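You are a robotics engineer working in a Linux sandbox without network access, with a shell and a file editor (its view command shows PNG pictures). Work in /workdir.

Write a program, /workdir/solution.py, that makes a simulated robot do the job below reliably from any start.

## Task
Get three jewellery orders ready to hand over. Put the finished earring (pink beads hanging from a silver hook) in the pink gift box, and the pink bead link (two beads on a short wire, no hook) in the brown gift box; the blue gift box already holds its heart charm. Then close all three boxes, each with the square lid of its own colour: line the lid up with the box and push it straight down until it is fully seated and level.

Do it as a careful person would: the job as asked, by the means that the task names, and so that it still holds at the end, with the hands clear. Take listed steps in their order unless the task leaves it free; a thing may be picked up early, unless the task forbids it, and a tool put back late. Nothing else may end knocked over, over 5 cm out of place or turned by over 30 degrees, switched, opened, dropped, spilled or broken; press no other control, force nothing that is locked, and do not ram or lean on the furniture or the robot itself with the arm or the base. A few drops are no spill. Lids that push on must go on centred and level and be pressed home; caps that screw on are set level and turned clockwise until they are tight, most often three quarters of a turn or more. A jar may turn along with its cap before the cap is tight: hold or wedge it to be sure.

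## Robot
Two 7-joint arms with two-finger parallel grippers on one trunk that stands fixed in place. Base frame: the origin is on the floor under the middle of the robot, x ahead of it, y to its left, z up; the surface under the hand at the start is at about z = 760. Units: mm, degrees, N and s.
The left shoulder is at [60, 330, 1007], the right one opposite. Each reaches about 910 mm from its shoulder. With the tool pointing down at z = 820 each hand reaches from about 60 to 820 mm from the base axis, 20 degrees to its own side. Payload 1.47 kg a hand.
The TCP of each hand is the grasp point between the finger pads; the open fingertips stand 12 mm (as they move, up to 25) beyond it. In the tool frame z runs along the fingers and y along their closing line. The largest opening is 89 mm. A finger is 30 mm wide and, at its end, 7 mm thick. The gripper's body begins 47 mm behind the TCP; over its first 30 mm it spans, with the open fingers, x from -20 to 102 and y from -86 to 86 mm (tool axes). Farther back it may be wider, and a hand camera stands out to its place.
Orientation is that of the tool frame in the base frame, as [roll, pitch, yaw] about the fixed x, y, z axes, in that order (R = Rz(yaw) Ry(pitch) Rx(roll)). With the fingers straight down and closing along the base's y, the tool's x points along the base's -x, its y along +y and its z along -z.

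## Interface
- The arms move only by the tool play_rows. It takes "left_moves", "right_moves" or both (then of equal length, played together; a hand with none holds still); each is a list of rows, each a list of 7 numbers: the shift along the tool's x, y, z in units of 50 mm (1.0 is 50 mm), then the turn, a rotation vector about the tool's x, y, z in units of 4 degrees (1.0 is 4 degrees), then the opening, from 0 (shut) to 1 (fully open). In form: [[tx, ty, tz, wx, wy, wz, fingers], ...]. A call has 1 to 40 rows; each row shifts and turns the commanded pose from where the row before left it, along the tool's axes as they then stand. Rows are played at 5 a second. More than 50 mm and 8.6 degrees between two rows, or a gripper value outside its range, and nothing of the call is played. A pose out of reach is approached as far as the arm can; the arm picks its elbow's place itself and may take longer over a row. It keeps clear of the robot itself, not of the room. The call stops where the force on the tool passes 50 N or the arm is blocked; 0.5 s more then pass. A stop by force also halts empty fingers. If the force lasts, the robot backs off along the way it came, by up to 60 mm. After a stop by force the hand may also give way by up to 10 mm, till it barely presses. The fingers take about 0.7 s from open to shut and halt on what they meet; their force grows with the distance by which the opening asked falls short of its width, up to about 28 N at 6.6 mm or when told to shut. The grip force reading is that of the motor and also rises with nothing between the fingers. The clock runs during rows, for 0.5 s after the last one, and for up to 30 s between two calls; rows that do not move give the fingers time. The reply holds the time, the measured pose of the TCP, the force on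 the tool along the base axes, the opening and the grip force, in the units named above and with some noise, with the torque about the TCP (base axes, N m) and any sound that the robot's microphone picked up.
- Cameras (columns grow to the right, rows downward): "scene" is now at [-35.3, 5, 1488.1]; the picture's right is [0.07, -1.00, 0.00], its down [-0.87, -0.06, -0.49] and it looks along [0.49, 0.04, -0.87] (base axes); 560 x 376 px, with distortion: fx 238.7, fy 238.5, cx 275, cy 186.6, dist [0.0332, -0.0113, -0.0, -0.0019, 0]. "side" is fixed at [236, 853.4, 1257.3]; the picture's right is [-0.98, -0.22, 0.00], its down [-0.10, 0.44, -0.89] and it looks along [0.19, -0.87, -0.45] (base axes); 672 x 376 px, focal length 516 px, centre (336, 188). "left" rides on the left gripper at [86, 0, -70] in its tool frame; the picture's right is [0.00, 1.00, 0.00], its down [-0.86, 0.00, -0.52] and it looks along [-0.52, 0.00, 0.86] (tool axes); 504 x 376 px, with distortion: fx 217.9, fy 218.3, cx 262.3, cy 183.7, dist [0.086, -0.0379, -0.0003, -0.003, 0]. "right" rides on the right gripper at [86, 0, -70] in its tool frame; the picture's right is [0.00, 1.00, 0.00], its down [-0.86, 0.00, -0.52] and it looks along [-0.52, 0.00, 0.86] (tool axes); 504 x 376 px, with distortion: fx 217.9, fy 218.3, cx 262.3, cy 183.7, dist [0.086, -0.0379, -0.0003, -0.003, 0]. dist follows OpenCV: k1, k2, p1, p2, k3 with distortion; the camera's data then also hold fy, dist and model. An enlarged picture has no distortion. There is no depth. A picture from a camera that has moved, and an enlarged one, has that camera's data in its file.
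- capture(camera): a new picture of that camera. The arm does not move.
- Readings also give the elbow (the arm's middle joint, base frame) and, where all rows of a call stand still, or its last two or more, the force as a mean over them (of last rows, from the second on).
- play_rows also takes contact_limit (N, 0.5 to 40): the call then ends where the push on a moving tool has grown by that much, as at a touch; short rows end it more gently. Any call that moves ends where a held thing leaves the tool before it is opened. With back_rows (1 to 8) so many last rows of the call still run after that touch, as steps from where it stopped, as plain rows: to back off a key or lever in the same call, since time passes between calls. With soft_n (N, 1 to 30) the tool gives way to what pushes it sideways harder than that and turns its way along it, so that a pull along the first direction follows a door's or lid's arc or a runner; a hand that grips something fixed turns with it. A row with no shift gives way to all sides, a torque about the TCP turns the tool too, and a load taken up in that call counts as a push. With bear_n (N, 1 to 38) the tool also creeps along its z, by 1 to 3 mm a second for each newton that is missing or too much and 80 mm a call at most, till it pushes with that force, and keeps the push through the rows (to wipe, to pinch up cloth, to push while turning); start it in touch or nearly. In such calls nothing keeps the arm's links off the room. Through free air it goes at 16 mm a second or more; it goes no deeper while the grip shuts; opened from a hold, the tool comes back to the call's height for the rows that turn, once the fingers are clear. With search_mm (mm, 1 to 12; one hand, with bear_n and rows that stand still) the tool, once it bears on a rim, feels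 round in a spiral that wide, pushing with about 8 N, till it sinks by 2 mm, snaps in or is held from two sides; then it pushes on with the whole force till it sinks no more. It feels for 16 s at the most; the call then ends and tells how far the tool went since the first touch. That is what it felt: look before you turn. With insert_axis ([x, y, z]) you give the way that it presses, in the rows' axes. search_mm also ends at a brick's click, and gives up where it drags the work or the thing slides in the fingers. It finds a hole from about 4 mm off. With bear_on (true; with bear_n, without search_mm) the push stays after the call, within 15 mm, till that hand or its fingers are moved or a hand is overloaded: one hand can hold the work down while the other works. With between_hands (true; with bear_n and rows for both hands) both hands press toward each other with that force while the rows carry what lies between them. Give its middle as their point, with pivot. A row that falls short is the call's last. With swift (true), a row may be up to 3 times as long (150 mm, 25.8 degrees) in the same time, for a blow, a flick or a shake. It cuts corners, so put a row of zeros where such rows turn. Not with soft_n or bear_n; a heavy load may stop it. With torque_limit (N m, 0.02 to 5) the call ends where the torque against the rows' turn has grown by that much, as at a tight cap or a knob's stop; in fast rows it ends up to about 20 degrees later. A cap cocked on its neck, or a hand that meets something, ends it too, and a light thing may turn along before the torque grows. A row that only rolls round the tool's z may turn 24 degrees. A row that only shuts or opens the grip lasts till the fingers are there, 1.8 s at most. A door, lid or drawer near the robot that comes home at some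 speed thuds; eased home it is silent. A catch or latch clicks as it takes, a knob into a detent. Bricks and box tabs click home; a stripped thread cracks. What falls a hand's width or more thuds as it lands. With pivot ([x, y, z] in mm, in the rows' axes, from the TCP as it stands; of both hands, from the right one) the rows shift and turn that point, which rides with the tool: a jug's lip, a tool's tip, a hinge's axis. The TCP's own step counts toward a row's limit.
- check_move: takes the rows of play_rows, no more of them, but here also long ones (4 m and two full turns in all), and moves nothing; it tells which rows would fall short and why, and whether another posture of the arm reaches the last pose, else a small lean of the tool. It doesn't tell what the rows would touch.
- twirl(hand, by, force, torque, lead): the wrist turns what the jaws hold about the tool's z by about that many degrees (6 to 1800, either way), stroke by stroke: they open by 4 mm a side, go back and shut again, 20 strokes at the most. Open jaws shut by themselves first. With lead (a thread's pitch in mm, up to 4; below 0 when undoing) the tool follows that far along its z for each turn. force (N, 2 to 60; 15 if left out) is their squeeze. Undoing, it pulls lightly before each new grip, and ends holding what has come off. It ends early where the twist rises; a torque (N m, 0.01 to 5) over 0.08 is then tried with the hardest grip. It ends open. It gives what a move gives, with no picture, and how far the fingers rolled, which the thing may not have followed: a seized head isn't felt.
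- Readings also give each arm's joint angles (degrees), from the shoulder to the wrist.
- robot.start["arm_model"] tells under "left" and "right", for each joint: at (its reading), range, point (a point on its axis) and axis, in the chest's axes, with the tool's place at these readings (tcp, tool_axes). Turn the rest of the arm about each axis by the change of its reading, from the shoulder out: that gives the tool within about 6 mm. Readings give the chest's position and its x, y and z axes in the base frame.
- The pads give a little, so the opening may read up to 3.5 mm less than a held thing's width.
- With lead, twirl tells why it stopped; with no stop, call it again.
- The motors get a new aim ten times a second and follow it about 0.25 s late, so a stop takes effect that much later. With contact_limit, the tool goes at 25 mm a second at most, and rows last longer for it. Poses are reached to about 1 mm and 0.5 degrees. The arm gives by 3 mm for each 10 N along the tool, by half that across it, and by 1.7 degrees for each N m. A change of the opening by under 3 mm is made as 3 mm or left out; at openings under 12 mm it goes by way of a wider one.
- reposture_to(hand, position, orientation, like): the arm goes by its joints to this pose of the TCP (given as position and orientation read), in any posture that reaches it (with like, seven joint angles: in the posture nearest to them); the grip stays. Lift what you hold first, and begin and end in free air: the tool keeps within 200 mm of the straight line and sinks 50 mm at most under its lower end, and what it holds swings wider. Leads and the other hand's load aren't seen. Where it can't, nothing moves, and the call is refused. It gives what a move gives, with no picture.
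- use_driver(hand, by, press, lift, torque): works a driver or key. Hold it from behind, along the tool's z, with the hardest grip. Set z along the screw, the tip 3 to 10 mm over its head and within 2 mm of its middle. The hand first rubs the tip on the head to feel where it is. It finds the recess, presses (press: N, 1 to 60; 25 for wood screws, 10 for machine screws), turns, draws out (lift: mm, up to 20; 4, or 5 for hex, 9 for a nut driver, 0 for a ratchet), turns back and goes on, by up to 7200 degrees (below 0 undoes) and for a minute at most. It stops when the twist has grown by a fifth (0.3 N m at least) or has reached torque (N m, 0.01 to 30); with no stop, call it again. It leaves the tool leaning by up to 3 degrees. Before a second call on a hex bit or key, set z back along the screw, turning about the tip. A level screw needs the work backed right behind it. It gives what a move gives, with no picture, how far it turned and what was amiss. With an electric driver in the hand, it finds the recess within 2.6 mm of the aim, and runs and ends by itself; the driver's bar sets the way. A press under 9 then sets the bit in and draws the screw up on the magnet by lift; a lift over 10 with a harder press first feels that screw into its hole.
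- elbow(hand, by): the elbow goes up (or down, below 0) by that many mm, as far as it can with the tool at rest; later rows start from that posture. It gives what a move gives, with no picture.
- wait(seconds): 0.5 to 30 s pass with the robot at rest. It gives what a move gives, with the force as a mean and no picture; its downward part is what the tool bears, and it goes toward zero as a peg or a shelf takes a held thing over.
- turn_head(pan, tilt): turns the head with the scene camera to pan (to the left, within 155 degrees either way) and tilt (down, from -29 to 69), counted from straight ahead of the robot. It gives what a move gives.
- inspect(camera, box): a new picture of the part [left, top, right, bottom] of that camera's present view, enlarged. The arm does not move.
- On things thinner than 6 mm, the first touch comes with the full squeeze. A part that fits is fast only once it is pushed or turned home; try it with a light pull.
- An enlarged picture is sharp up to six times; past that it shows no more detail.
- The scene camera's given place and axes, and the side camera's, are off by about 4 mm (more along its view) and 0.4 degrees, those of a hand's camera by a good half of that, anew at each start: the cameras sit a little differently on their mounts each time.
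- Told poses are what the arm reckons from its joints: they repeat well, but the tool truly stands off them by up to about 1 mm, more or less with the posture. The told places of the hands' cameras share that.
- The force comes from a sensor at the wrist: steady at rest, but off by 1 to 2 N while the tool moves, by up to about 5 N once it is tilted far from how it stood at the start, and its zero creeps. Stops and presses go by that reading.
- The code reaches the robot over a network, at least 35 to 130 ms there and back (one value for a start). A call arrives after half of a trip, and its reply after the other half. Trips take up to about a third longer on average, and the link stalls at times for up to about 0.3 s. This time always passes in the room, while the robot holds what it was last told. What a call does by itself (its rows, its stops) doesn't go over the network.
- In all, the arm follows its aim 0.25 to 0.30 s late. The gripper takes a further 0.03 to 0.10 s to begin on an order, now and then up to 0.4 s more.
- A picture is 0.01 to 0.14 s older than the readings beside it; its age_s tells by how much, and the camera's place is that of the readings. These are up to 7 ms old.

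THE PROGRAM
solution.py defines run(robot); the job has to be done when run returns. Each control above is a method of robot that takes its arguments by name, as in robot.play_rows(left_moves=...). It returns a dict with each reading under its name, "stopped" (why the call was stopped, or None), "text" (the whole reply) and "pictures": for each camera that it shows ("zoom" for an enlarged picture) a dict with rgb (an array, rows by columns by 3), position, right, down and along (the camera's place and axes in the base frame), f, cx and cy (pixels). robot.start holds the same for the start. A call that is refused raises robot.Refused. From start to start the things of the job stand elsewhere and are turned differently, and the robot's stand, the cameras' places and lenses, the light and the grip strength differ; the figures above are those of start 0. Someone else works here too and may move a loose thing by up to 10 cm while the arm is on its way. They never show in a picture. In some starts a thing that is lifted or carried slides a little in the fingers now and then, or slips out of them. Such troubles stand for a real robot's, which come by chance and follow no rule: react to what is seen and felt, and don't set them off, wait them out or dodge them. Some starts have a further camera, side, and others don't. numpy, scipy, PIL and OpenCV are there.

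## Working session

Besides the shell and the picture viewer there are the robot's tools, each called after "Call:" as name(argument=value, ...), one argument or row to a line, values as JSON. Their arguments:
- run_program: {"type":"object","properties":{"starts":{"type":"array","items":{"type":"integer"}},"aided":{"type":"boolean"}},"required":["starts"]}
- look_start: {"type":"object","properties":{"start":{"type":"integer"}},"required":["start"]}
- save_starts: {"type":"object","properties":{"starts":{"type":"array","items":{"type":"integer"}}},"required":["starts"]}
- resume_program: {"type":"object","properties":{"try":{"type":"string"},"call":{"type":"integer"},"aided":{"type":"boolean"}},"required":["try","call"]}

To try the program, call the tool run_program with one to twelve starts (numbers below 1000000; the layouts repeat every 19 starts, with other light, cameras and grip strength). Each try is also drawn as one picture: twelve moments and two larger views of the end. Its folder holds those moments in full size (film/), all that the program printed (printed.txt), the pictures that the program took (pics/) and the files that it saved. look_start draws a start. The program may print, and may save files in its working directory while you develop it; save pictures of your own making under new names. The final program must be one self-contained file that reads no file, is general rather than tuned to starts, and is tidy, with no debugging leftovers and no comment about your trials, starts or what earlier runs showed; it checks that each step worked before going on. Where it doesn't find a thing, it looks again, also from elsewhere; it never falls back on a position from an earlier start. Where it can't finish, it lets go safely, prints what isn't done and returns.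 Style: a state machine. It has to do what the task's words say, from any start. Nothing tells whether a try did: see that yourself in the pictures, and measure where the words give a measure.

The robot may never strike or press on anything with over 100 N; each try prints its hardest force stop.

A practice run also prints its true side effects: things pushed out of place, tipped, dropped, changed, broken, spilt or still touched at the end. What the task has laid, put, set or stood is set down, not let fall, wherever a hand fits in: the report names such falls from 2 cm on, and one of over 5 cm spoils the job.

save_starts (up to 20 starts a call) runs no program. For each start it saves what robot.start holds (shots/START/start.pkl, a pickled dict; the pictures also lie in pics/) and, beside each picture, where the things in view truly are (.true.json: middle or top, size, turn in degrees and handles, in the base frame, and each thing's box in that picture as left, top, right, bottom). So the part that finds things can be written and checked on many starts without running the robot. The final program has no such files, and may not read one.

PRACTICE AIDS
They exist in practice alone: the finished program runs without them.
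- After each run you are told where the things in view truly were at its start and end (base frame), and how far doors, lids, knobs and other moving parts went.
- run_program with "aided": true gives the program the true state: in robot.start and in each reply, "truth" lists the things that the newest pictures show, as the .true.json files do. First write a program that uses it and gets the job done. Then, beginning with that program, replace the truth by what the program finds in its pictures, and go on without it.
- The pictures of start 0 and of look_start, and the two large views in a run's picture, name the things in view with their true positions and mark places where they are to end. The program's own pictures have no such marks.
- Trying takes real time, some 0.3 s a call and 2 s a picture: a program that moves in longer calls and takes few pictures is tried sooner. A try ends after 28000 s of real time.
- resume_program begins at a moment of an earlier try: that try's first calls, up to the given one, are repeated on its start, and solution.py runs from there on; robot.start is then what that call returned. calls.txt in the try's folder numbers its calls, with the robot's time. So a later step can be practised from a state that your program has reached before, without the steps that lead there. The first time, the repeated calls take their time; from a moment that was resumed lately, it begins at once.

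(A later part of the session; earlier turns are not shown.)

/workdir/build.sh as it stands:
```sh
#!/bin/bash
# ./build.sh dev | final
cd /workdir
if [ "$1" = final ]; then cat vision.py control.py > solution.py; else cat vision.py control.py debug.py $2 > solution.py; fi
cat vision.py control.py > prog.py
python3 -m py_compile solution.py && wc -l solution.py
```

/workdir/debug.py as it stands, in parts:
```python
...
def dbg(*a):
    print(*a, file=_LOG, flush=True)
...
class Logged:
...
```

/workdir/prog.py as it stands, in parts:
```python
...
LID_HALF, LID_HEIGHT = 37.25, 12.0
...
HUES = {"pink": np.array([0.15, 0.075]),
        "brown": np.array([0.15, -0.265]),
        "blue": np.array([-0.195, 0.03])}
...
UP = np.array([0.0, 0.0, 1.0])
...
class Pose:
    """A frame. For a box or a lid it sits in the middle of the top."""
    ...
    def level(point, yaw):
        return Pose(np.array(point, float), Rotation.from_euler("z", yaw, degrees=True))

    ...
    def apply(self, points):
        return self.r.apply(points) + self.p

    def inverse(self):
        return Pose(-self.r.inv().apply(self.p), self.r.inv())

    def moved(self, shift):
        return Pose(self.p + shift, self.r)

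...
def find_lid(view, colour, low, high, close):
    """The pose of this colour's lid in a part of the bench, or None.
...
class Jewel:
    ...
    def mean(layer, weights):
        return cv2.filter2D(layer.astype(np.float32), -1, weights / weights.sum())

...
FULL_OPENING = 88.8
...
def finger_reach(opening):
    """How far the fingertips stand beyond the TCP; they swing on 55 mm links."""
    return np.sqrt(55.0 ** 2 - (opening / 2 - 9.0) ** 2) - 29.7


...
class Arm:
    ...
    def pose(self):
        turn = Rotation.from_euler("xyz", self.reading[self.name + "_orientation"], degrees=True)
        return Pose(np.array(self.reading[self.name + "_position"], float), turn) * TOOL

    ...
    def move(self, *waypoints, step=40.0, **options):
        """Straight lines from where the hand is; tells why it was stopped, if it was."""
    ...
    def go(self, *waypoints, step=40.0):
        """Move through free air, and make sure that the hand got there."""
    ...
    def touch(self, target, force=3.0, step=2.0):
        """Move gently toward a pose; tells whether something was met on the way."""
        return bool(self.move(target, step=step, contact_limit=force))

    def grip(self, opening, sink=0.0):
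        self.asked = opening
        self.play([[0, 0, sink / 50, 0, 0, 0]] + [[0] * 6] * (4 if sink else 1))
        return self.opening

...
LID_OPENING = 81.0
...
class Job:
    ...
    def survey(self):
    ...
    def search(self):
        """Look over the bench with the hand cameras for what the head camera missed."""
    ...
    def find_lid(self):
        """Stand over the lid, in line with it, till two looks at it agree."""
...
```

```bash
cd /workdir && python3 - <<'E'
import re,glob
import numpy as np
# fingertip height felt at the end of press_lid in normal runs, and the check_lid fit
from scipy.spatial.transform import Rotation as R
def fr(o): return np.sqrt(55**2-(o/2-9)**2)-29.7
rows=[]
for f in sorted(glob.glob('runs/03[23]_start*/log.txt')+glob.glob('runs/028_start*/log.txt')):
    L=open(f).read().split('\n')
    for i,l in enumerate(L):
        if 'bear_n\': 12' in l:
            def tip(l):
                p=eval(re.search(r'pos=(\[.*?\])',l).group(1)); e=eval(re.search(r'rpy=(\[.*?\])',l).group(1).replace('np.float64','')); o=float(re.search(r'op=([-\d.]+)',l).group(1))
                F=eval(re.search(r'F=(\[.*?\])',l).group(1))
                return p[2]-fr(o)*np.cos(np.radians(np.hypot(e[0],e[1]))), np.hypot(e[0],e[1]), F[2]
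            a=tip(L[i-1]); b=tip(l)
            fit=[x for x in L[i:i+12] if 'fit_lid' in x]
            m=re.search(r'\((\S+) (\S+) (\S+) \| (\S+) (\S+) (\S+)\) share (\S+)',fit[-1]) if fit else None
            rows.append((a[0]-787.5,b[0]-787.5,b[1],b[2],float(m.group(3))-787.5 if m else np.nan,np.hypot(float(m.group(4)),float(m.group(5))) if m else np.nan))
r=np.array(rows); print(len(r)); np.set_printoptions(precision=2,suppress=True)
for k,n in enumerate(['touch','pressed','lean','Fz','fit z','fit tilt']): print(n,np.nanpercentile(r[:,k],[0,5,50,95,100]))
E
```

```text
105
touch [-1.56 -0.86 -0.26  0.24  0.94]
pressed [-2.46 -1.62 -1.06 -0.46  0.14]
lean [0.   0.1  0.32 0.51 0.63]
Fz [ 8.4  10.82 11.9  13.18 14.2 ]
fit z [-1.3  -0.69  0.15  0.78  1.74]
fit tilt [0.06 0.13 0.4  0.81 1.02]
```

```bash
cd /workdir && cat exp11.py exp12.py t40.py; python3 t40.py 2>&1 | tail -30
```

```text
def run(robot):
    job = Job(Logged(robot)); job.todo = list(HUES)
    job.survey()
    for colour in HUES:
        job.todo = [colour]
        try:
            job.find_lid()
        except Exception as e:
            continue
        arm = job.arm
        down = Pose.level(job.lid.p, job.lid.yaw) * Pose.level((finger_reach(2 * LID_HALF) + 2.5 - LID_HEIGHT) * UP, 0)
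        arm.grip(LID_OPENING); arm.go(down.moved(35 * UP)); arm.touch(down, step=3)
        def rows(*spec):
            arm.reading = job.robot.play_rows(**{arm.name + "_moves": [[0, 0, dz / 50, 0, 0, 0, w / FULL_OPENING] for dz, w in spec]})
            arm.asked = spec[-1][1]
        ask = LID_GRIP
        for k in range(125):
            mode = "ABCDE"[k % 5]
            if mode == "B": rows((0, ask + 3.4), (0, ask + 3.4))
            t = arm.reading["clock"]
            if mode in "AB": rows((0, ask), (0, ask))
            if mode == "C": rows((0.1, ask), (-0.1, ask), (0.1, ask), (-0.1, ask), (0.1, ask), (-0.1, ask))
            if mode == "D": rows(*[(0.1 * (-1) ** i, w) for i, w in enumerate(np.r_[np.linspace(81, ask, 7)[1:], ask, ask])])
            if mode == "E": rows((0, ask))
            r = arm.reading; dt = r["clock"] - t; left = bool(r["stopped"]); w0, g0 = arm.opening, r[arm.name + "_grasp_force"]
            arm.reading = r = job.robot.wait(seconds=0.5)
            dbg("RES", colour, mode, "%.1f %.1f" % (ask, dt), int(left), w0, g0, arm.opening, r[arm.name + "_grasp_force"])
            if mode == "A" and r[arm.name + "_grasp_force"] < 1.2 and not left: ask -= 0.3
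            arm.grip(LID_OPENING)
        arm.go(down.moved(60 * UP)); arm.asked = FULL_OPENING

def run(robot):
    job = Job(Logged(robot)); job.todo = list(HUES)
    job.survey()
    for n, colour in enumerate(HUES):
        job.todo = [colour]
        try:
            job.find_lid()
        except Exception as e:
            continue
        arm = job.arm
        down = Pose.level(job.lid.p, job.lid.yaw) * Pose.level((finger_reach(2 * LID_HALF) + 2.5 - LID_HEIGHT) * UP, 0)
        arm.grip(LID_OPENING); arm.go(down.moved(35 * UP)); arm.touch(down, step=3)
        for k in range(51):
            mode = "SOW"[(k + n) % 3]
            if mode in "SW": arm.grip(FULL_OPENING)
            else: arm.grip(77.0) if k == 0 else None
            arm.grip(LID_OPENING)
            arm.touch(down.moved(4 * UP), step=2) ; arm.touch(down, step=2)
            ask = 73.7 if mode == "W" else 73.3
            t = arm.reading["clock"]
            arm.grip(ask)
            r = arm.reading; dt = r["clock"] - t; left = bool(r["stopped"]); w0, g0 = arm.opening, r[arm.name + "_grasp_force"]
            dbg("RES", colour, mode, "%.1f %.1f" % (ask, dt), int(left), w0, g0, w0, g0)
        arm.grip(LID_OPENING)
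        arm.go(down.moved(60 * UP)); arm.asked = FULL_OPENING
import re,glob,collections,numpy as np
def calls(d):
    out=[];state=''
    for l in open(d+'/log.txt'):
        if l.startswith('=='): state=l.split()[1]
        m=re.match(r'\s+([\d.]+) (play|wait|repo) (\w) n=(\d+) (\{.*\})? ?pos=(\[.*?\]).*op=([\d.]+)/([\d.]+)',l)
        if m: out.append(dict(t=float(m[1]),h=m[3],n=int(m[4]),o=m[5],p=np.array(eval(m[6])),w=float(m[7]),f=float(m[8]),s=state,left='left the' in l))
        elif out and 'pic' in l: out[-1]['pic']=1
    return out
for name,pat in (('real',['runs/02[2348]_start*','runs/03[23]_start*']),('exp',['runs/035_start*'])):
    H=collections.defaultdict(collections.Counter)
    for d in sum((glob.glob(p) for p in pat),[]):
        C=calls(d)
        for a,b in zip(C,C[1:]):
            if b['n']==2 and not b['o'] and a['h']==b['h'] and np.linalg.norm(a['p']-b['p'])<2.5 and abs(a['w']-b['w'])>3 and not a.get('pic'):
                H[(round(a['w']/5)*5,round(b['w']/5)*5)][round(b['t']-a['t'],1)]+=1
    for k,v in sorted(H.items()):
        if sum(v.values())>40: print(name,k,sorted(v.items()))
print()
for d in sorted(glob.glob('runs/028_start*')+glob.glob('runs/03[23]_start*')):
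    C=calls(d); s=d[-3:]+' '
    for i,(a,b) in enumerate(zip(C,C[1:])):
        if b['s']=='pick_lid' and a['w']>79 and b['w']<76:
            nx=[c for c in C[i+2:i+9] if c['w']<76]
            s+='| %s %.1f>%.1f/%.1f (%.1f) z%.1f %s '%(b['h'],a['w'],b['w'],b['f'],np.mean([c['f'] for c in nx]),b['p'][2]-780,'K' if b['left'] else ' ')
    print(s)
106 | r 80.9>74.1/3.0 (2.7) z0.5   | r 80.9>74.1/2.1 (2.6) z-0.1   | l 80.9>74.5/1.5 (1.1) z-0.3   
107 | r 80.7>74.0/2.6 (2.5) z0.7   | r 80.7>74.5/1.3 (1.7) z0.8 K | l 80.7>74.0/2.6 (2.6) z0.7   
108 | r 80.7>74.3/1.1 (1.3) z0.6   | r 80.7>74.3/1.7 (1.2) z0.2   | l 80.7>74.1/2.6 (2.7) z-0.1   
109 | r 80.6>74.5/1.0 (1.0) z1.0   | l 80.6>74.2/2.7 (2.3) z-0.2   
110 | r 80.9>74.1/2.5 (2.8) z0.4   | r 80.9>74.1/2.8 (2.6) z-0.1   | l 80.9>74.5/1.8 (1.5) z0.9   
111 | r 81.6>74.4/1.4 (1.7) z0.3   | r 80.8>74.0/3.1 (2.6) z0.2   | l 80.8>74.4/0.9 (1.4) z0.4   
112 | r 80.8>74.0/3.2 (2.8) z0.5   | r 80.8>74.0/2.8 (2.8) z-0.1   | l 80.8>74.0/2.3 (2.7) z-0.2   
113 | r 80.8>74.0/2.1 (2.6) z0.2   | r 80.8>74.0/2.4 (2.9) z0.0   | l 80.8>74.0/2.5 (2.5) z0.2   
114 | r 80.9>73.9/2.6 (2.6) z-0.2   | r 80.9>74.5/1.2 (1.0) z0.6   | l 80.9>74.5/1.2 (1.6) z0.8   
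115 | r 80.9>74.0/2.8 (2.6) z0.9   | l 81.6>74.4/1.7 (1.6) z0.5   | l 80.9>74.0/2.2 (2.6) z0.2   
116 | r 80.8>73.8/1.9 (2.6) z0.6   | r 80.8>73.8/2.7 (2.4) z-0.2   | l 80.8>73.8/1.9 (2.2) z0.4   
117 | r 80.9>74.5/1.1 (1.2) z0.0   | r 80.9>73.9/0.6 (1.2) z-0.3 K | l 80.9>74.5/0.9 (1.1) z0.1   
118 | r 80.7>73.9/2.6 (2.6) z1.3   | r 80.7>74.4/1.6 (1.5) z0.3   | l 80.7>74.4/1.0 (1.1) z0.0   
119 | r 80.8>74.5/1.2 (1.2) z0.4   | r 80.8>73.8/2.9 (2.7) z0.3   | l 81.5>74.5/1.5 (1.8) z-0.1   
120 | l 80.8>74.5/1.2 (1.1) z0.7   | r 80.8>74.5/0.9 (1.1) z-0.1   | l 80.8>74.0/2.4 (2.7) z0.9   
121 | r 80.7>74.1/1.7 (2.3) z0.3   | r 80.7>74.4/2.2 (2.3) z0.4   | l 80.7>74.1/2.5 (2.3) z0.7   
122 | r 80.8>74.0/1.8 (2.2) z0.3   | r 80.8>74.5/1.5 (1.2) z0.1   | l 80.8>74.0/2.5 (2.5) z0.7   
123 | r 80.8>74.0/2.6 (2.1) z-0.5   | r 80.8>74.0/2.2 (2.1) z-0.5   | l 80.8>74.0/2.3 (2.3) z0.2   
124 | r 80.8>74.1/2.5 (2.7) z0.1   | r 80.8>72.8/0.0 (0.4) z-0.1 K | r 80.8>73.2/0.4 (0.5) z-1.8   | l 80.8>74.1/2.9 (2.8) z0.2   
125 | r 80.7>74.4/2.1 (1.3) z0.0   | r 80.7>74.4/0.7 (1.4) z0.5   | l 80.7>74.1/2.6 (2.7) z0.6   
126 | r 80.8>74.0/2.4 (2.8) z-0.1   | r 80.8>74.4/0.6 (1.0) z-0.4   | l 81.6>74.4/1.6 (1.5) z0.9   
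127 | r 80.8>73.9/1.9 (2.5) z0.2   | r 80.8>74.3/0.9 (1.5) z-0.3   | l 80.8>73.9/2.8 (2.5) z0.3   
128 | r 80.9>74.4/1.2 (1.2) z0.5   | r 80.9>74.1/3.0 (2.5) z0.6   | l 80.9>74.4/1.4 (1.2) z0.7   
129 | r 80.7>74.5/0.7 (1.0) z0.3   | r 80.7>74.5/1.5 (1.1) z-0.6   | l 81.5>74.5/1.4 (1.5) z0.2   
130 | r 80.8>73.8/2.4 (2.7) z-0.8   | r 80.8>73.8/2.6 (2.9) z0.2   | l 80.8>74.5/1.4 (1.1) z0.0   
131 | r 80.8>74.0/2.5 (2.8) z-0.1   | r 80.8>74.0/2.5 (2.8) z-0.1   | l 80.8>74.0/3.2 (2.8) z-0.1   
132 | r 80.8>74.1/2.5 (2.1) z-0.3   | r 80.8>74.1/1.9 (2.5) z-0.4   | l 80.8>74.1/2.3 (2.4) z0.6   
133 | r 81.6>74.4/1.6 (1.6) z0.8   | r 80.8>74.4/0.9 (1.1) z1.1   | l 80.8>74.4/1.5 (1.9) z0.6 K 
134 | r 81.6>74.5/2.1 (1.9) z-0.8   | l 80.8>74.5/1.5 (1.0) z0.7   | l 80.8>74.0/2.8 (2.6) z0.1   
135 | r 80.9>73.9/2.7 (2.8) z0.1   | l 80.9>73.9/2.7 (2.8) z0.5   
```

```bash
cd /workdir && cat > exp14.py <<'E'

import random
def run(robot):
    job = Job(Logged(robot)); job.todo = list(HUES)
    rng = random.Random(str(robot.start["left_position"]))
    job.survey()
    for n, colour in enumerate(HUES):
        job.todo = [colour]
        try:
            job.find_lid()
        except Exception as e:
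            continue
        arm = job.arm
        home = Pose.level(job.lid.p, job.lid.yaw) * Pose.level((finger_reach(2 * LID_HALF) + 2.5 - LID_HEIGHT) * UP, 0)
        def rows(*spec):
            arm.reading = job.robot.play_rows(**{arm.name + "_moves": [[0, 0, dz / 50, 0, 0, 0, w / FULL_OPENING] for dz, w in spec]})
            arm.asked = spec[-1][1]
        last = 0.0
        for k in range(36):
            mode = "BWPFZN"[(k + n) % 6]
            off = rng.uniform(-0.8, 0.8)
            down = home * Pose.level([0, off, 0], rng.uniform(-0.4, 0.4))
            arm.asked = FULL_OPENING
            arm.move(down.moved(35 * UP), step=20)
            if mode == "N":
                arm.grip(0.0); arm.grip(FULL_OPENING)
            if mode != "F": arm.grip(LID_OPENING)
            arm.move(down.moved(14 * UP), step=12); arm.touch(down, step=3)
            y = home.inverse().apply(arm.pose.p)[1]
            if mode == "W": arm.grip(77.5); arm.grip(LID_OPENING)
            if mode == "P": arm.grip(75.0); arm.grip(LID_OPENING)
            t = arm.reading["clock"]
            if mode == "Z": rows((0.2, 73.3), (-0.2, 73.3), (0.2, 73.3), (-0.2, 73.3))
            else: arm.grip(73.3)
            r = arm.reading; dt = r["clock"] - t; left = bool(r["stopped"]); w0, g0 = arm.opening, r[arm.name + "_grasp_force"]
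            arm.reading = r = job.robot.wait(seconds=0.5)
            dbg("RES", colour, mode, "%.2f %.1f" % (y - last, dt), int(left), w0, g0, arm.opening, r[arm.name + "_grasp_force"])
            last = y
            arm.grip(LID_OPENING)
        arm.go(down.moved(60 * UP)); arm.asked = FULL_OPENING
E
./build.sh dev exp14.py
```

```text
1481 solution.py
```

Call:
run_program(
  starts=[124,117,129,133,107,120],
)

```text
start 124: the program ran to its end; ended at 1092 s after 877 calls; force stops 0; side effects: none; picture: runs/037_start124/film.png
truly, at the start (base frame, mm): gift box middle [484.0, -112.0, 773.0], turned -79.0 degrees; gift box middle [376.0, 160.0, 773.0], turned -160.0 degrees; gift box lid middle [521.0, -258.0, 766.0], turned 85.0 degrees; gift box lid middle [446.0, 44.0, 766.0], turned -121.0 degrees; gift box lid middle [362.0, 341.0, 766.0], turned 118.0 degrees; gift box middle [480.0, 160.0, 773.0], turned -90.0 degrees; heart charm middle [489.0, 160.0, 762.0], turned -90.0 degrees; sorting dish middle [650.0, -150.0, 772.0], turned -90.0 degrees; round-nose pliers handle middle [582.0, -5.0, 766.0], turned to -0.0 degrees (shut 0.0, open 15.0); round-nose pliers middle [607.0, -2.0, 766.0], turned -90.0 degrees; steel bangle middle [700.0, -235.0, 762.0], turned -90.0 degrees; brass bangle middle [670.0, -320.0, 762.0], turned -90.0 degrees; sponge middle [630.0, -430.0, 776.0]; sorting dish middle [630.0, 430.0, 772.0], turned -90.0 degrees
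truly, at the end (base frame, mm): gift box middle [484.0, -112.0, 773.0], turned -79.0 degrees; gift box middle [376.0, 160.0, 773.0], turned -160.0 degrees; gift box lid middle [523.0, -258.0, 766.0], turned 86.0 degrees; gift box lid middle [446.0, 44.0, 766.0], turned -121.0 degrees; gift box lid middle [361.0, 340.0, 766.0], turned 117.0 degrees; gift box middle [480.0, 160.0, 773.0], turned -90.0 degrees; heart charm middle [489.0, 160.0, 762.0], turned -90.0 degrees; sorting dish middle [630.0, 430.0, 772.0], turned -90.0 degrees; sorting dish middle [710.0, 520.0, 772.0], turned -90.0 degrees; bead drop middle [537.0, -359.0, 763.0], turned to -60.6 degrees (shut -125.0, open 125.0); round-nose pliers handle middle [582.0, -5.0, 766.0], turned to -0.0 degrees (shut 0.0, open 15.0); round-nose pliers middle [607.0, -2.0, 766.0], turned -90.0 degrees; sponge middle [630.0, -430.0, 776.0]; water jug middle [680.0, -575.0, 832.0], turned -70.0 degrees
truly, parts that move: round-nose pliers handle turns from 0 (shut) to 15 (open) degrees: -0 at the start, -0 to -0 on the way, -0 at the end; kitchen scale tare button slides from 0 (shut) to 2 (open) mm: -0 at the start, -0 to -0 on the way, -0 at the end; bead drop turns from -125 (shut) to 125 (open) degrees: -60.6 at the start, -60.6 to -60.6 on the way, -60.6 at the end; cleaner time key slides from 0 (shut) to 2 (open) mm: -0 at the start, -0 to -0 on the way, -0 at the end; flat-nose pliers handle turns from 0 (shut) to 24 (open) degrees: -0 at the start, -0 to -0 on the way, -0 at the end

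start 117: the program ran to its end; ended at 1075 s after 875 calls; force stops 0; side effects: none; picture: runs/037_start117/film.png
truly, at the start (base frame, mm): bead link middle [613.0, 21.0, 763.0], turned -15.0 degrees; gift box middle [449.0, -136.0, 773.0], turned 149.0 degrees; bead earring middle [526.0, -240.0, 761.0], turned 7.0 degrees; gift box middle [475.0, 103.0, 773.0], turned -79.0 degrees; gift box lid middle [583.0, -110.0, 766.0], turned 144.0 degrees; gift box lid middle [448.0, -347.0, 766.0], turned -82.0 degrees; gift box lid middle [601.0, 492.0, 766.0], turned -147.0 degrees; gift box middle [580.0, 160.0, 773.0], turned -90.0 degrees; bead drop middle [531.0, -256.0, 763.0], turned to -60.6 degrees (shut -125.0, open 125.0); sponge middle [730.0, -430.0, 776.0]; brass bangle middle [770.0, -320.0, 762.0], turned -90.0 degrees; sorting dish middle [750.0, -150.0, 772.0], turned -90.0 degrees; steel bangle middle [800.0, -235.0, 762.0], turned -90.0 degrees; water jug middle [780.0, -575.0, 832.0], turned -70.0 degrees; heart charm middle [589.0, 160.0, 762.0], turned -90.0 degrees; round-nose pliers handle middle [682.0, -5.0, 766.0], turned to -0.0 degrees (shut 0.0, open 15.0)
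truly, at the end (base frame, mm): gift box middle [449.0, -136.0, 773.0], turned 149.0 degrees; gift box middle [475.0, 103.0, 773.0], turned -79.0 degrees; gift box lid middle [582.0, -110.0, 766.0], turned 144.0 degrees; gift box lid middle [447.0, -342.0, 766.0], turned -81.0 degrees; gift box lid middle [602.0, 491.0, 766.0], turned -147.0 degrees; gift box middle [580.0, 160.0, 773.0], turned -90.0 degrees; sorting dish middle [730.0, 430.0, 772.0], turned -90.0 degrees; kitchen scale tare button middle [674.0, 665.0, 779.0], slid to -0.0 (shut 0.0, open 2.0); sorting dish middle [810.0, 520.0, 772.0], turned -90.0 degrees; kitchen scale middle [760.0, 720.0, 769.0], turned -90.0 degrees; teardrop pendant mould middle [900.0, 630.0, 764.0], turned -90.0 degrees; heart charm middle [589.0, 160.0, 762.0], turned -90.0 degrees; bead tub middle [985.0, 400.0, 780.0], turned -90.0 degrees; bead spoon middle [1000.0, 495.0, 767.0], turned -2.0 degrees; bead tub lid middle [951.0, 242.0, 764.0], turned -90.0 degrees; bead drop middle [531.0, -256.0, 763.0], turned to -60.6 degrees (shut -125.0, open 125.0)
truly, parts that move: bead drop turns from -125 (shut) to 125 (open) degrees: -60.6 at the start, -60.6 to -60.6 on the way, -60.6 at the end; round-nose pliers handle turns from 0 (shut) to 15 (open) degrees: -0 at the start, -0 to -0 on the way, -0 at the end; cleaner time key slides from 0 (shut) to 2 (open) mm: -0 at the start, -0 to -0 on the way, -0 at the end; top drawer unit drawer slides from 0 (shut) to 455 (open) mm: 0 at the start, 0 to 0 on the way, 0 at the end; kitchen scale tare button slides from 0 (shut) to 2 (open) mm: -0 at the start, -0 to -0 on the way, -0 at the end

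start 129: the program ran to its end; ended at 1101 s after 878 calls; force stops 0; side effects: none; picture: runs/037_start129/film.png
truly, at the start (base frame, mm): gift box middle [409.0, 47.0, 773.0], turned 35.0 degrees; gift box middle [583.0, -32.0, 773.0], turned 160.0 degrees; gift box lid middle [585.0, -344.0, 766.0], turned -160.0 degrees; gift box lid middle [413.0, -100.0, 766.0], turned -172.0 degrees; gift box lid middle [475.0, 233.0, 766.0], turned -133.0 degrees; gift box middle [530.0, 110.0, 773.0], turned -90.0 degrees; round-nose pliers handle middle [632.0, -55.0, 766.0], turned to -0.0 degrees (shut 0.0, open 15.0); round-nose pliers middle [657.0, -52.0, 766.0], turned -90.0 degrees; kitchen scale tare button middle [624.0, 615.0, 779.0], slid to -0.0 (shut 0.0, open 2.0); sorting dish middle [700.0, -200.0, 772.0], turned -90.0 degrees; heart charm middle [539.0, 110.0, 762.0], turned -90.0 degrees; steel bangle middle [750.0, -285.0, 762.0], turned -90.0 degrees; brass bangle middle [720.0, -370.0, 762.0], turned -90.0 degrees
truly, at the end (base frame, mm): gift box middle [409.0, 47.0, 773.0], turned 35.0 degrees; gift box middle [583.0, -32.0, 773.0], turned 160.0 degrees; gift box lid middle [565.0, -258.0, 766.0], turned -168.0 degrees; gift box lid middle [413.0, -100.0, 766.0], turned -172.0 degrees; gift box lid middle [473.0, 230.0, 766.0], turned -133.0 degrees; gift box middle [530.0, 110.0, 773.0], turned -90.0 degrees; sorting dish middle [680.0, 380.0, 772.0], turned -90.0 degrees; round-nose pliers handle middle [632.0, -55.0, 766.0], turned to -0.0 degrees (shut 0.0, open 15.0); round-nose pliers middle [657.0, -52.0, 766.0], turned -90.0 degrees; sorting dish middle [760.0, 470.0, 772.0], turned -90.0 degrees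; kitchen scale tare button middle [624.0, 615.0, 779.0], slid to -0.0 (shut 0.0, open 2.0); flat-nose pliers handle middle [834.0, 25.0, 764.0], turned to -0.0 degrees (shut 0.0, open 24.0); bead tub lid middle [901.0, 192.0, 764.0], turned -90.0 degrees; flat-nose pliers middle [839.0, -14.0, 765.0], turned -90.0 degrees
truly, parts that move: round-nose pliers handle turns from 0 (shut) to 15 (open) degrees: -0 at the start, -0 to -0 on the way, -0 at the end; kitchen scale tare button slides from 0 (shut) to 2 (open) mm: -0 at the start, -0 to -0 on the way, -0 at the end; top drawer unit drawer slides from 0 (shut) to 455 (open) mm: 0 at the start, 0 to 0 on the way, 0 at the end; flat-nose pliers handle turns from 0 (shut) to 24 (open) degrees: -0 at the start, -0 to -0 on the way, -0 at the end

start 133: the program ran to its end; ended at 1131 s after 875 calls; force stops 0; side effects: none; picture: runs/037_start133/film.png
truly, at the start (base frame, mm): bead link middle [557.0, 375.0, 763.0], turned -149.0 degrees; gift box middle [344.0, -22.0, 773.0], turned -69.0 degrees; gift box middle [488.0, -68.0, 773.0], turned 152.0 degrees; gift box lid middle [429.0, -323.0, 766.0], turned 112.0 degrees; gift box lid middle [345.0, -160.0, 766.0], turned 160.0 degrees; gift box lid middle [360.0, 162.0, 766.0], turned 70.0 degrees; gift box middle [480.0, 160.0, 773.0], turned -90.0 degrees; heart charm middle [489.0, 160.0, 762.0], turned -90.0 degrees; round-nose pliers handle middle [582.0, -5.0, 766.0], turned to -0.0 degrees (shut 0.0, open 15.0); round-nose pliers middle [607.0, -1.0, 766.0], turned -90.0 degrees; bead drop middle [529.0, -296.0, 763.0], turned to -60.6 degrees (shut -125.0, open 125.0); sorting dish middle [630.0, 430.0, 772.0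], turned -90.0 degrees; flat-nose pliers handle middle [784.0, 75.0, 764.0], turned to -0.0 degrees (shut 0.0, open 24.0); sorting dish middle [650.0, -150.0, 772.0], turned -90.0 degrees; flat-nose pliers middle [789.0, 36.0, 765.0], turned -90.0 degrees
truly, at the end (base frame, mm): bead link middle [557.0, 375.0, 763.0], turned -149.0 degrees; gift box middle [344.0, -22.0, 773.0], turned -69.0 degrees; gift box middle [488.0, -68.0, 773.0], turned 152.0 degrees; gift box lid middle [429.0, -322.0, 766.0], turned 111.0 degrees; gift box lid middle [340.0, -157.0, 766.0], turned 160.0 degrees; gift box lid middle [360.0, 160.0, 766.0], turned 71.0 degrees; gift box middle [480.0, 160.0, 773.0], turned -90.0 degrees; heart charm middle [489.0, 160.0, 762.0], turned -90.0 degrees; round-nose pliers handle middle [582.0, -5.0, 766.0], turned to -0.0 degrees (shut 0.0, open 15.0); round-nose pliers middle [607.0, -1.0, 766.0], turned -90.0 degrees; sorting dish middle [630.0, 430.0, 772.0], turned -90.0 degrees; bead drop middle [529.0, -296.0, 763.0], turned to -60.6 degrees (shut -125.0, open 125.0); sorting dish middle [650.0, -150.0, 772.0], turned -90.0 degrees; flat-nose pliers handle middle [784.0, 75.0, 764.0], turned to -0.0 degrees (shut 0.0, open 24.0); sponge middle [630.0, -430.0, 776.0]; water jug middle [680.0, -575.0, 832.0], turned -70.0 degrees
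truly, parts that move: round-nose pliers handle turns from 0 (shut) to 15 (open) degrees: -0 at the start, -0 to -0 on the way, -0 at the end; bead drop turns from -125 (shut) to 125 (open) degrees: -60.6 at the start, -60.6 to -60.6 on the way, -60.6 at the end; flat-nose pliers handle turns from 0 (shut) to 24 (open) degrees: -0 at the start, -0 to -0 on the way, -0 at the end; kitchen scale tare button slides from 0 (shut) to 2 (open) mm: -0 at the start, -0 to -0 on the way, -0 at the end; cleaner time key slides from 0 (shut) to 2 (open) mm: -0 at the start, -0 to -0 on the way, -0 at the end

start 107: the program ran to its end; ended at 1049 s after 875 calls; force stops 0; side effects: none; picture: runs/037_start107/film.png
truly, at the start (base frame, mm): gift box middle [452.0, 15.0, 773.0], turned 161.0 degrees; bead earring middle [545.0, -126.0, 761.0], turned 44.0 degrees; gift box middle [623.0, 34.0, 773.0], turned 118.0 degrees; gift box lid middle [684.0, -315.0, 766.0], turned -121.0 degrees; gift box lid middle [487.0, -287.0, 766.0], turned -166.0 degrees; gift box lid middle [542.0, 495.0, 766.0], turned -19.0 degrees; gift box middle [580.0, 160.0, 773.0], turned -90.0 degrees; heart charm middle [589.0, 160.0, 762.0], turned -90.0 degrees; bead drop middle [558.0, -136.0, 763.0], turned to -60.6 degrees (shut -125.0, open 125.0); round-nose pliers handle middle [682.0, -5.0, 766.0], turned to -0.0 degrees (shut 0.0, open 15.0); round-nose pliers middle [707.0, -2.0, 766.0], turned -90.0 degrees; sorting dish middle [730.0, 430.0, 772.0], turned -90.0 degrees; sorting dish middle [750.0, -150.0, 772.0], turned -90.0 degrees
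truly, at the end (base frame, mm): gift box middle [452.0, 15.0, 773.0], turned 161.0 degrees; bead earring middle [545.0, -126.0, 761.0], turned 44.0 degrees; gift box middle [623.0, 34.0, 773.0], turned 118.0 degrees; gift box lid middle [685.0, -316.0, 766.0], turned -121.0 degrees; gift box lid middle [469.0, -334.0, 766.0], turned -167.0 degrees; gift box lid middle [541.0, 494.0, 766.0], turned -19.0 degrees; gift box middle [580.0, 160.0, 773.0], turned -90.0 degrees; sorting dish middle [730.0, 430.0, 772.0], turned -90.0 degrees; kitchen scale tare button middle [674.0, 665.0, 779.0], slid to -0.0 (shut 0.0, open 2.0); sorting dish middle [810.0, 520.0, 772.0], turned -90.0 degrees; kitchen scale middle [760.0, 720.0, 769.0], turned -90.0 degrees; heart charm middle [589.0, 160.0, 762.0], turned -90.0 degrees; teardrop pendant mould middle [900.0, 630.0, 764.0], turned -90.0 degrees
truly, parts that move: bead drop turns from -125 (shut) to 125 (open) degrees: -60.6 at the start, -60.6 to -60.6 on the way, -60.6 at the end; round-nose pliers handle turns from 0 (shut) to 15 (open) degrees: -0 at the start, -0 to -0 on the way, -0 at the end; cleaner time key slides from 0 (shut) to 2 (open) mm: -0 at the start, -0 to -0 on the way, -0 at the end; top drawer unit drawer slides from 0 (shut) to 455 (open) mm: 0 at the start, 0 to 0 on the way, 0 at the end; kitchen scale tare button slides from 0 (shut) to 2 (open) mm: -0 at the start, -0 to -0 on the way, -0 at the end

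start 120: the program ran to its end; ended at 1041 s after 881 calls; force stops 0; side effects: none; picture: runs/037_start120/film.png
truly, at the start (base frame, mm): gift box middle [374.0, 157.0, 773.0], turned 135.0 degrees; gift box middle [676.0, 6.0, 773.0], turned -82.0 degrees; gift box lid middle [512.0, -77.0, 766.0], turned -122.0 degrees; gift box lid middle [341.0, -187.0, 766.0], turned 71.0 degrees; gift box lid middle [510.0, 314.0, 766.0], turned -26.0 degrees; gift box middle [480.0, 110.0, 773.0], turned -90.0 degrees; heart charm middle [489.0, 110.0, 762.0], turned -90.0 degrees; sorting dish middle [630.0, 380.0, 772.0], turned -90.0 degrees; round-nose pliers handle middle [582.0, -55.0, 766.0], turned to -0.0 degrees (shut 0.0, open 15.0); round-nose pliers middle [607.0, -52.0, 766.0], turned -90.0 degrees; bead drop middle [468.0, -404.0, 763.0], turned to -60.6 degrees (shut -125.0, open 125.0); sorting dish middle [650.0, -200.0, 772.0], turned -90.0 degrees
truly, at the end (base frame, mm): gift box middle [374.0, 157.0, 773.0], turned 135.0 degrees; gift box middle [676.0, 6.0, 773.0], turned -82.0 degrees; gift box lid middle [511.0, -77.0, 766.0], turned -122.0 degrees; gift box lid middle [341.0, -186.0, 766.0], turned 71.0 degrees; gift box lid middle [512.0, 312.0, 766.0], turned -25.0 degrees; gift box middle [480.0, 110.0, 773.0], turned -90.0 degrees; sorting dish middle [630.0, 380.0, 772.0], turned -90.0 degrees; heart charm middle [489.0, 110.0, 762.0], turned -90.0 degrees; sorting dish middle [710.0, 470.0, 772.0], turned -90.0 degrees; kitchen scale tare button middle [574.0, 615.0, 779.0], slid to -0.0 (shut 0.0, open 2.0); bead drop middle [468.0, -404.0, 763.0], turned to -60.6 degrees (shut -125.0, open 125.0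); bead tub lid middle [851.0, 192.0, 764.0], turned -90.0 degrees; round-nose pliers handle middle [582.0, -55.0, 766.0], turned to -0.0 degrees (shut 0.0, open 15.0); bead tub middle [885.0, 350.0, 780.0], turned -90.0 degrees; round-nose pliers middle [607.0, -52.0, 766.0], turned -90.0 degrees; kitchen scale middle [660.0, 670.0, 769.0], turned -90.0 degrees
truly, parts that move: round-nose pliers handle turns from 0 (shut) to 15 (open) degrees: -0 at the start, -0 to -0 on the way, -0 at the end; bead drop turns from -125 (shut) to 125 (open) degrees: -60.6 at the start, -60.6 to -60.6 on the way, -60.6 at the end; kitchen scale tare button slides from 0 (shut) to 2 (open) mm: -0 at the start, -0 to -0 on the way, -0 at the end; flat-nose pliers handle turns from 0 (shut) to 24 (open) degrees: -0 at the start, -0 to -0 on the way, -0 at the end
```

```bash
cd /workdir && cat > t41.py <<'E'
import sys,glob,collections,numpy as np
R=collections.defaultdict(list)
for f in sorted(glob.glob('runs/%s_start*/log.txt'%sys.argv[1])):
    seq=collections.defaultdict(str)
    for l in open(f):
        if l.startswith('RES'):
            _,c,m,off,dt,k,w0,g0,w1,g1=l.split()
            R[m].append((float(off),float(dt),int(k),float(w0),float(g0),float(w1),float(g1)))
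            w1=float(w1)
            seq[c]+= m+'!' if int(k) else ('.' if 73.7<w1<74.25 else 'o' if w1>=74.25 else 'x')
    for c in seq: print(f[13:17],c[:2],seq[c])
for m,v in R.items():
    v=np.array(v); second=v[:,5]>=74.25
    print(m,len(v),'kicks',int(v[:,2].sum()),'second',second.sum(),'narrow',(v[:,5]<73.7).sum(),'dt',collections.Counter(v[:,1].round(1).tolist()).most_common(5), 'off|second %.2f  off|first %.2f'%(np.abs(v[second,0]).mean() if second.any() else 0,np.abs(v[~second,0]).mean()))
E
python3 t41.py 037
```

```text
t107 pi ....o.o....o.....o...o..oo..........
t107 br ....o.....o.....N!.....oo..........o.
t107 bl .........o.....o.o...N!.....o.....o..
t117 pi ...o..o..........o..........Z!x..x...
t117 br .o..o.....o....Z!.o..................
t117 bl ...o..o.....P!xxxxxxxxxxxxxxxxxxxxxxx
t120 pi ...o....o.......Z!o.o.F!...o...o...o..
t120 br ..oo.o....o.o..Z!....o.......o.....o.
t120 bl o...B!xxxxxxxxxxxxxxxxxxxxxx.xxxxxxxx
t124 pi .....o.o..o...o..o.o.............o.o
t124 br o...N!xxxxxxxxxxxxxxxxxxxxxxxxxxxxxxx
t124 bl ...o..o..o...........o....ooo...o..W!
t129 pi ..o..o..o.o......o..o..o..o........o
t129 br ..o.o..o..o....o....o.......o...o.o.
t129 bl ........o..o...o...o.o....o..o...N!..
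t133 pi ...o.N!..............................
t133 br W!x.................................x
t133 bl ...oo...oo....ooo.......o...........
B 108 kicks 1 second 9 narrow 17 dt [(1.2, 81), (1.3, 20), (1.1, 3), (1.4, 2), (1.6, 1)] off|second 0.48  off|first 0.75
W 108 kicks 2 second 12 narrow 15 dt [(1.2, 70), (1.3, 29), (1.1, 5), (1.4, 2), (1.6, 2)] off|second 0.58  off|first 0.70
P 108 kicks 1 second 12 narrow 16 dt [(1.2, 69), (1.3, 24), (1.1, 9), (1.4, 2), (1.6, 2)] off|second 0.47  off|first 0.68
F 108 kicks 1 second 12 narrow 14 dt [(1.2, 64), (1.3, 30), (1.1, 5), (1.6, 3), (1.8, 2)] off|second 0.54  off|first 0.68
Z 108 kicks 4 second 11 narrow 14 dt [(1.6, 62), (1.7, 39), (1.5, 6), (1.9, 1)] off|second 0.59  off|first 0.74
N 108 kicks 5 second 39 narrow 15 dt [(1.2, 62), (1.3, 31), (1.1, 6), (1.7, 4), (1.4, 2)] off|second 0.88  off|first 0.78
```

```bash
cd /workdir && python3 - <<'E'
import re,glob,collections
H=collections.defaultdict(collections.Counter)
K=[]
for f in sorted(glob.glob('runs/037_start*/log.txt')):
    buf=[]
    for l in open(f):
        m=re.match(r'\s+([\d.]+) (play|wait) (\w) n=(\d+).*op=([\d.]+)/([\d.]+)',l)
        if m: buf.append((float(m[1]),float(m[5]),float(m[6]),m[2]))
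        if l.startswith('RES'):
            _,c,mode,off,dt,k,w0,g0,w1,g1=l.split()
            b=buf[-9:]; buf=[]
            w1=float(w1)
            o='K' if int(k) else '.' if 73.7<w1<74.25 else 'o' if w1>=74.25 else 'x'
            if o=='x': continue
            H[mode,'pre',round(b[-3][1]*2.5)/2.5][o]+=1
            H['dt',dt][o]+=1 if mode!='Z' else 0
            H['phase',round(b[-3][0]*10)%2][o]+=1
            if o=='K': K.append((mode,dt,[(x[1],x[2]) for x in b[-4:]]))
for k in sorted(H,key=str): print(k,dict(H[k]))
for k in K: print(k)
E
grep -m3 -B1 -A3 "left the" runs/037_start120/log.txt | sed 's/ rpy=.* op=/ op=/; s/ j=[-0-9,]*//' | cut -c1-200; ls runs/037_start120; grep -m2 -n "left the" -r runs/037_start120/calls.txt | cut -c1-400
```

```text
('B', 'pre', 80.8) {'.': 81, 'o': 9, 'K': 1}
('B', 'pre', 81.6) {'.': 1}
('F', 'pre', 88.4) {'.': 1}
('F', 'pre', 88.8) {'.': 80, 'o': 12, 'K': 1}
('N', 'pre', 80.8) {'.': 48, 'o': 39, 'K': 5}
('N', 'pre', 81.6) {'.': 2}
('P', 'pre', 80.8) {'.': 80, 'o': 12, 'K': 1}
('W', 'pre', 80.8) {'.': 81, 'o': 10, 'K': 2}
('Z', 'pre', 80.8) {'o': 11, '.': 79, 'K': 4}
('dt', '1.0') {'.': 1}
('dt', '1.1') {'.': 13, 'o': 5}
('dt', '1.2') {'.': 235, 'o': 56}
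('dt', '1.3') {'.': 109, 'o': 18}
('dt', '1.4') {'.': 8, 'o': 1}
('dt', '1.5') {'.': 2, 'o': 1}
('dt', '1.6') {'o': 0, '.': 3, 'K': 5}
('dt', '1.7') {'K': 4, '.': 2, 'o': 1}
('dt', '1.8') {'K': 1, '.': 1}
('dt', '1.9') {'.': 0}
('phase', 0) {'.': 243, 'o': 50, 'K': 8}
('phase', 1) {'.': 210, 'o': 43, 'K': 6}
('N', '1.6', [(80.7, 0.1), (80.7, 0.0), (74.0, 1.4), (74.0, 2.4)])
('N', '1.7', [(80.7, 0.1), (80.7, 0.1), (74.0, 1.8), (88.8, 0.1)])
('Z', '1.6', [(80.9, 0.0), (80.9, 0.0), (73.6, 0.0), (73.9, 0.3)])
('Z', '1.6', [(80.9, 0.1), (80.9, 0.1), (73.9, 0.1), (73.9, 0.6)])
('P', '1.6', [(74.8, 0.0), (80.9, 0.1), (72.8, 0.0), (88.8, 0.0)])
('Z', '1.7', [(80.8, 0.0), (80.8, 0.0), (74.0, 2.5), (88.8, 0.2)])
('F', '1.8', [(88.8, 0.1), (88.8, 0.2), (74.0, 1.7), (88.8, 0.1)])
('Z', '1.6', [(80.8, 0.1), (80.8, 0.2), (74.0, 1.1), (88.8, 0.1)])
('B', '1.6', [(80.8, 0.1), (80.8, 0.1), (73.2, 0.2), (88.8, 0.1)])
('N', '1.7', [(80.8, 0.0), (80.8, 0.0), (72.8, 0.1), (72.8, 0.0)])
('W', '1.6', [(78.0, 0.1), (80.8, 0.0), (74.3, 1.8), (88.8, 0.0)])
('N', '1.7', [(80.7, 0.0), (80.7, 0.0), (74.1, 1.6), (88.9, 0.1)])
('N', '1.7', [(80.8, 0.1), (80.8, 0.0), (73.6, 4.6), (74.0, 1.6)])
('W', '1.6', [(77.6, 0.2), (80.8, 0.1), (74.4, 1.2), (74.4, 1.9)])
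    169.3 play l n=5 {'contact_limit': 3.0} pos=[511.9, -76.3, 779.6] op=80.8/0.0 
    171.0 play l n=4  pos=[511.8, -75.9, 779.8] op=74.0/2.5 stopped in row 4 (left hand): the held thing left the tool; the commanded pose is now the 
    172.1 wait r n=0 {'seconds': 0.5} pos=[300.0, -499.8, 1060.2] op=88.8/0.2 
RES pink Z 0.20 1.7 1 74.0 2.5 74.0 3.1
    173.2 play l n=2  pos=[512.1, -76.2, 779.9] op=80.8/0.0 
--
    216.4 play l n=5 {'contact_limit': 3.0} pos=[511.2, -77.0, 780.3] op=88.8/0.2 
    218.2 play l n=2  pos=[511.4, -76.5, 780.6] op=74.0/1.7 stopped in row 2 (left hand): the held thing left the tool; the commanded pose is now the 
    219.2 wait r n=0 {'seconds': 0.5} pos=[300.0, -499.9, 1060.2] op=88.8/0.1 
RES pink F 1.56 1.8 1 74.0 1.7 74.0 2.0
    220.4 play l n=2  pos=[511.5, -76.6, 780.8] op=80.8/0.1 
--
    514.7 play l n=5 {'contact_limit': 3.0} pos=[341.5, -186.6, 780.7] op=80.8/0.2 
    516.3 play l n=4  pos=[341.2, -186.9, 779.6] op=74.0/1.1 stopped in row 4 (left hand): the held thing left the tool; the commanded pose is now the 
    517.3 wait r n=0 {'seconds': 0.5} pos=[300.0, -499.9, 1059.8] op=88.8/0.1 
RES brown Z 0.28 1.6 1 74.0 1.1 74.0 1.7
    518.5 play l n=2  pos=[341.2, -186.9, 779.6] op=80.8/0.0 
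calls.txt
film
film.png
log.txt
pics
printed.txt
solution.py
```

```bash
cd /workdir && python3 - <<'E'
import glob,collections,numpy as np
for run in ('034','035'):
    R=collections.defaultdict(list)
    for f in sorted(glob.glob('runs/%s_start*/log.txt'%run)):
        for l in open(f):
            if l.startswith('RES'):
                _,c,m,ask,dt,k,w0,g0,w1,g1=l.split()
                R[m].append(tuple(map(float,(ask,dt,k,w0,g0,w1,g1))))
    for m,v in sorted(R.items()):
        v=np.array(v); k=v[:,2]>0
        print(run,m,len(v),'kicks',k.sum(),'short',collections.Counter((v[:,5]-v[:,0]).round(1).tolist()).most_common(6),'f',np.percentile(v[:,6],[5,25,50,75,95]),'peak',np.sort(v[:,4])[-6:])
        for r in v[k][:7]: print('      ',r)
E
```

```text
034 A 225 kicks 0 short [(0.8, 58), (0.7, 42), (1.0, 32), (0.9, 30), (0.5, 20), (0.6, 20)] f [0.2 1.9 2.5 2.8 3.1] peak [3.2 3.2 3.2 3.3 3.3 3.5]
034 B 225 kicks 5 short [(0.8, 59), (1.0, 50), (0.7, 45), (0.9, 27), (0.6, 21), (1.2, 8)] f [0.72 2.   2.5  2.8  3.1 ] peak [ 3.3  3.3  3.4 23.7 23.9 24.2]
       [72.4  1.6  1.  73.1  0.9 73.1  1.2]
       [72.7  1.5  1.  73.6  0.9 73.6  1.4]
       [72.7  1.6  1.  73.6  2.  73.6  1.7]
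       [71.5  1.6  1.  71.5  0.5 72.   1.5]
       [73.3  1.9  1.  74.1  1.6 74.1  2. ]
034 C 225 kicks 1 short [(0.8, 58), (0.7, 41), (1.0, 37), (0.9, 33), (0.5, 21), (0.6, 15)] f [0.42 2.   2.6  2.8  3.2 ] peak [3.2 3.3 3.3 3.3 3.4 3.4]
       [73.3  1.6  1.  74.1  2.9 74.1  2.7]
034 D 225 kicks 17 short [(1.5, 35), (0.8, 31), (1.0, 26), (0.7, 25), (1.2, 21), (0.9, 18)] f [0.  0.1 1.6 2.4 3. ] peak [3.3 3.4 3.7 4.  4.1 4.2]
       [73.3  2.6  1.  74.   1.6 74.   2. ]
       [73.3  2.5  1.  74.   1.9 74.   1.9]
       [73.3  2.9  1.  74.   1.1 74.   1.9]
       [73.   2.5  1.  74.   0.1 74.   1.6]
       [72.7  2.4  1.  73.7  1.9 73.7  1.8]
       [73.3  2.5  1.  73.6  0.5 73.6  0.9]
       [73.3  2.5  1.  73.9  1.2 73.9  1.8]
034 E 225 kicks 5 short [(0.8, 60), (1.0, 48), (0.7, 46), (0.9, 30), (0.6, 17), (1.2, 9)] f [0.2 1.2 2.4 2.8 3.1] peak [ 3.4  3.4  3.5  3.5  3.6 23.8]
       [72.7  1.7  1.  73.7  0.8 74.   1.6]
       [73.   1.7  1.  73.7  0.1 73.7  0.5]
       [72.7  1.7  1.  73.6  0.9 73.6  1.4]
       [71.5  1.6  1.  71.1  0.1 71.7  0.1]
       [70.6  1.6  1.  70.8  0.3 70.8  1.4]
035 O 255 kicks 0 short [(0.7, 150), (0.6, 51), (0.8, 49), (1.0, 2), (1.1, 2), (1.2, 1)] f [2.27 2.5  2.7  2.95 3.3 ] peak [3.4 3.5 3.5 3.5 3.6 3.6]
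035 S 255 kicks 0 short [(0.7, 144), (0.8, 50), (0.6, 49), (1.2, 10), (1.0, 1), (1.1, 1)] f [2.1 2.4 2.6 2.9 3.1] peak [3.3 3.3 3.4 3.5 3.5 3.5]
035 W 255 kicks 1 short [(0.8, 152), (0.6, 51), (0.7, 51), (-0.1, 1)] f [0.5 0.8 1.  1.2 1.5] peak [1.7 1.7 1.7 1.7 1.9 5.6]
       [73.7  1.5  1.  74.3  0.8 74.3  0.8]
```

```bash
cd /workdir && for f in runs/034_start*/log.txt; do grep -B3 -A3 -E "^RES.* 2[34]\.[0-9] " $f | sed 's/ pos=.* op=/ op=/; s/ j=[-0-9,]*//' | cut -c1-120; done | head -40; sed -n 1,3p runs/037_start120/calls.txt | cut -c1-300; grep -n "left the" runs/03[23]_start*/log.txt | sed 's/ pos=.* op=/ op=/; s/ j=[-0-9,]*//' | cut -c1-150
```

```text
    131.2 play r n=2  op=76.7/0.1 
    132.2 play r n=2  op=72.4/23.7 
    133.3 wait r n=0 {'seconds': 0.5} op=74.0/1.8 
RES pink B 73.3 1.0 0 72.4 23.7 74.0 1.8
    134.5 play r n=2  op=81.3/0.0 
    136.5 play r n=6  op=74.0/2.2 
    137.6 wait r n=0 {'seconds': 0.5} op=74.0/2.4 
--
    748.7 play r n=2  op=81.3/0.1 
    749.7 play r n=1  op=72.1/23.8 
    750.8 wait r n=0 {'seconds': 0.5} op=73.7/1.9 
RES brown E 72.7 1.0 0 72.1 23.8 73.7 1.9
    752.0 play r n=2  op=81.5/0.0 
    753.2 play r n=2  op=73.7/2.5 
    754.3 wait r n=0 {'seconds': 0.5} op=73.7/2.6 
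    929.2 play r n=2  op=75.6/0.1 
    930.2 play r n=2  op=72.0/24.2 
    931.2 wait r n=0 {'seconds': 0.5} op=73.1/3.2 
RES brown B 72.4 1.0 0 72.0 24.2 73.1 3.2
    932.4 play r n=2  op=81.2/0.0 
    934.5 play r n=6  op=73.6/2.9 
    935.5 wait r n=0 {'seconds': 0.5} op=73.6/3.0 
    195.8 play r n=2  op=76.9/0.1 
    196.9 play r n=2  op=72.8/23.9 
    198.0 wait r n=0 {'seconds': 0.5} op=74.3/1.6 
RES pink B 73.3 1.1 0 72.8 23.9 74.3 1.6
    199.2 play r n=2  op=81.2/0.0 
    201.3 play r n=6  op=74.1/2.3 
    202.4 wait r n=0 {'seconds': 0.5} op=74.1/2.1 
1 4.9 s reposture_to
2 9.5 s reposture_to
3 10.6 s turn_head
runs/032_start117/log.txt:156:    148.4 play r n=2  op=73.9/0.6 stopped in row 2 (right hand): the held thing left the tool; the commanded pose is now
runs/033_start124/log.txt:174:    156.2 play r n=2  op=72.8/0.0 stopped in row 2 (right hand): the held thing left the tool; the commanded pose is now
runs/033_start128/log.txt:29:     35.7 play r n=23  op=0.0/22.7 stopped in row 22 (right hand): the held thing left the tool; the commanded pose is no
runs/033_start128/log.txt:31:!! setback the right arm was stopped: stopped in row 22 (right hand): the held thing left the tool; the commanded pose is
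runs/033_start133/log.txt:205:    191.9 play l n=2  op=74.4/1.5 stopped in row 2 (left hand): the held thing left the tool; the commanded pose is now 
runs/033_start135/log.txt:33:     37.4 play r n=1  op=0.0/22.4 stopped in row 1 (right hand): the held thing left the tool; the commanded pose is now 
runs/033_start135/log.txt:35:!! setback the right arm was stopped: stopped in row 1 (right hand): the held thing left the tool; the commanded pose is 
```

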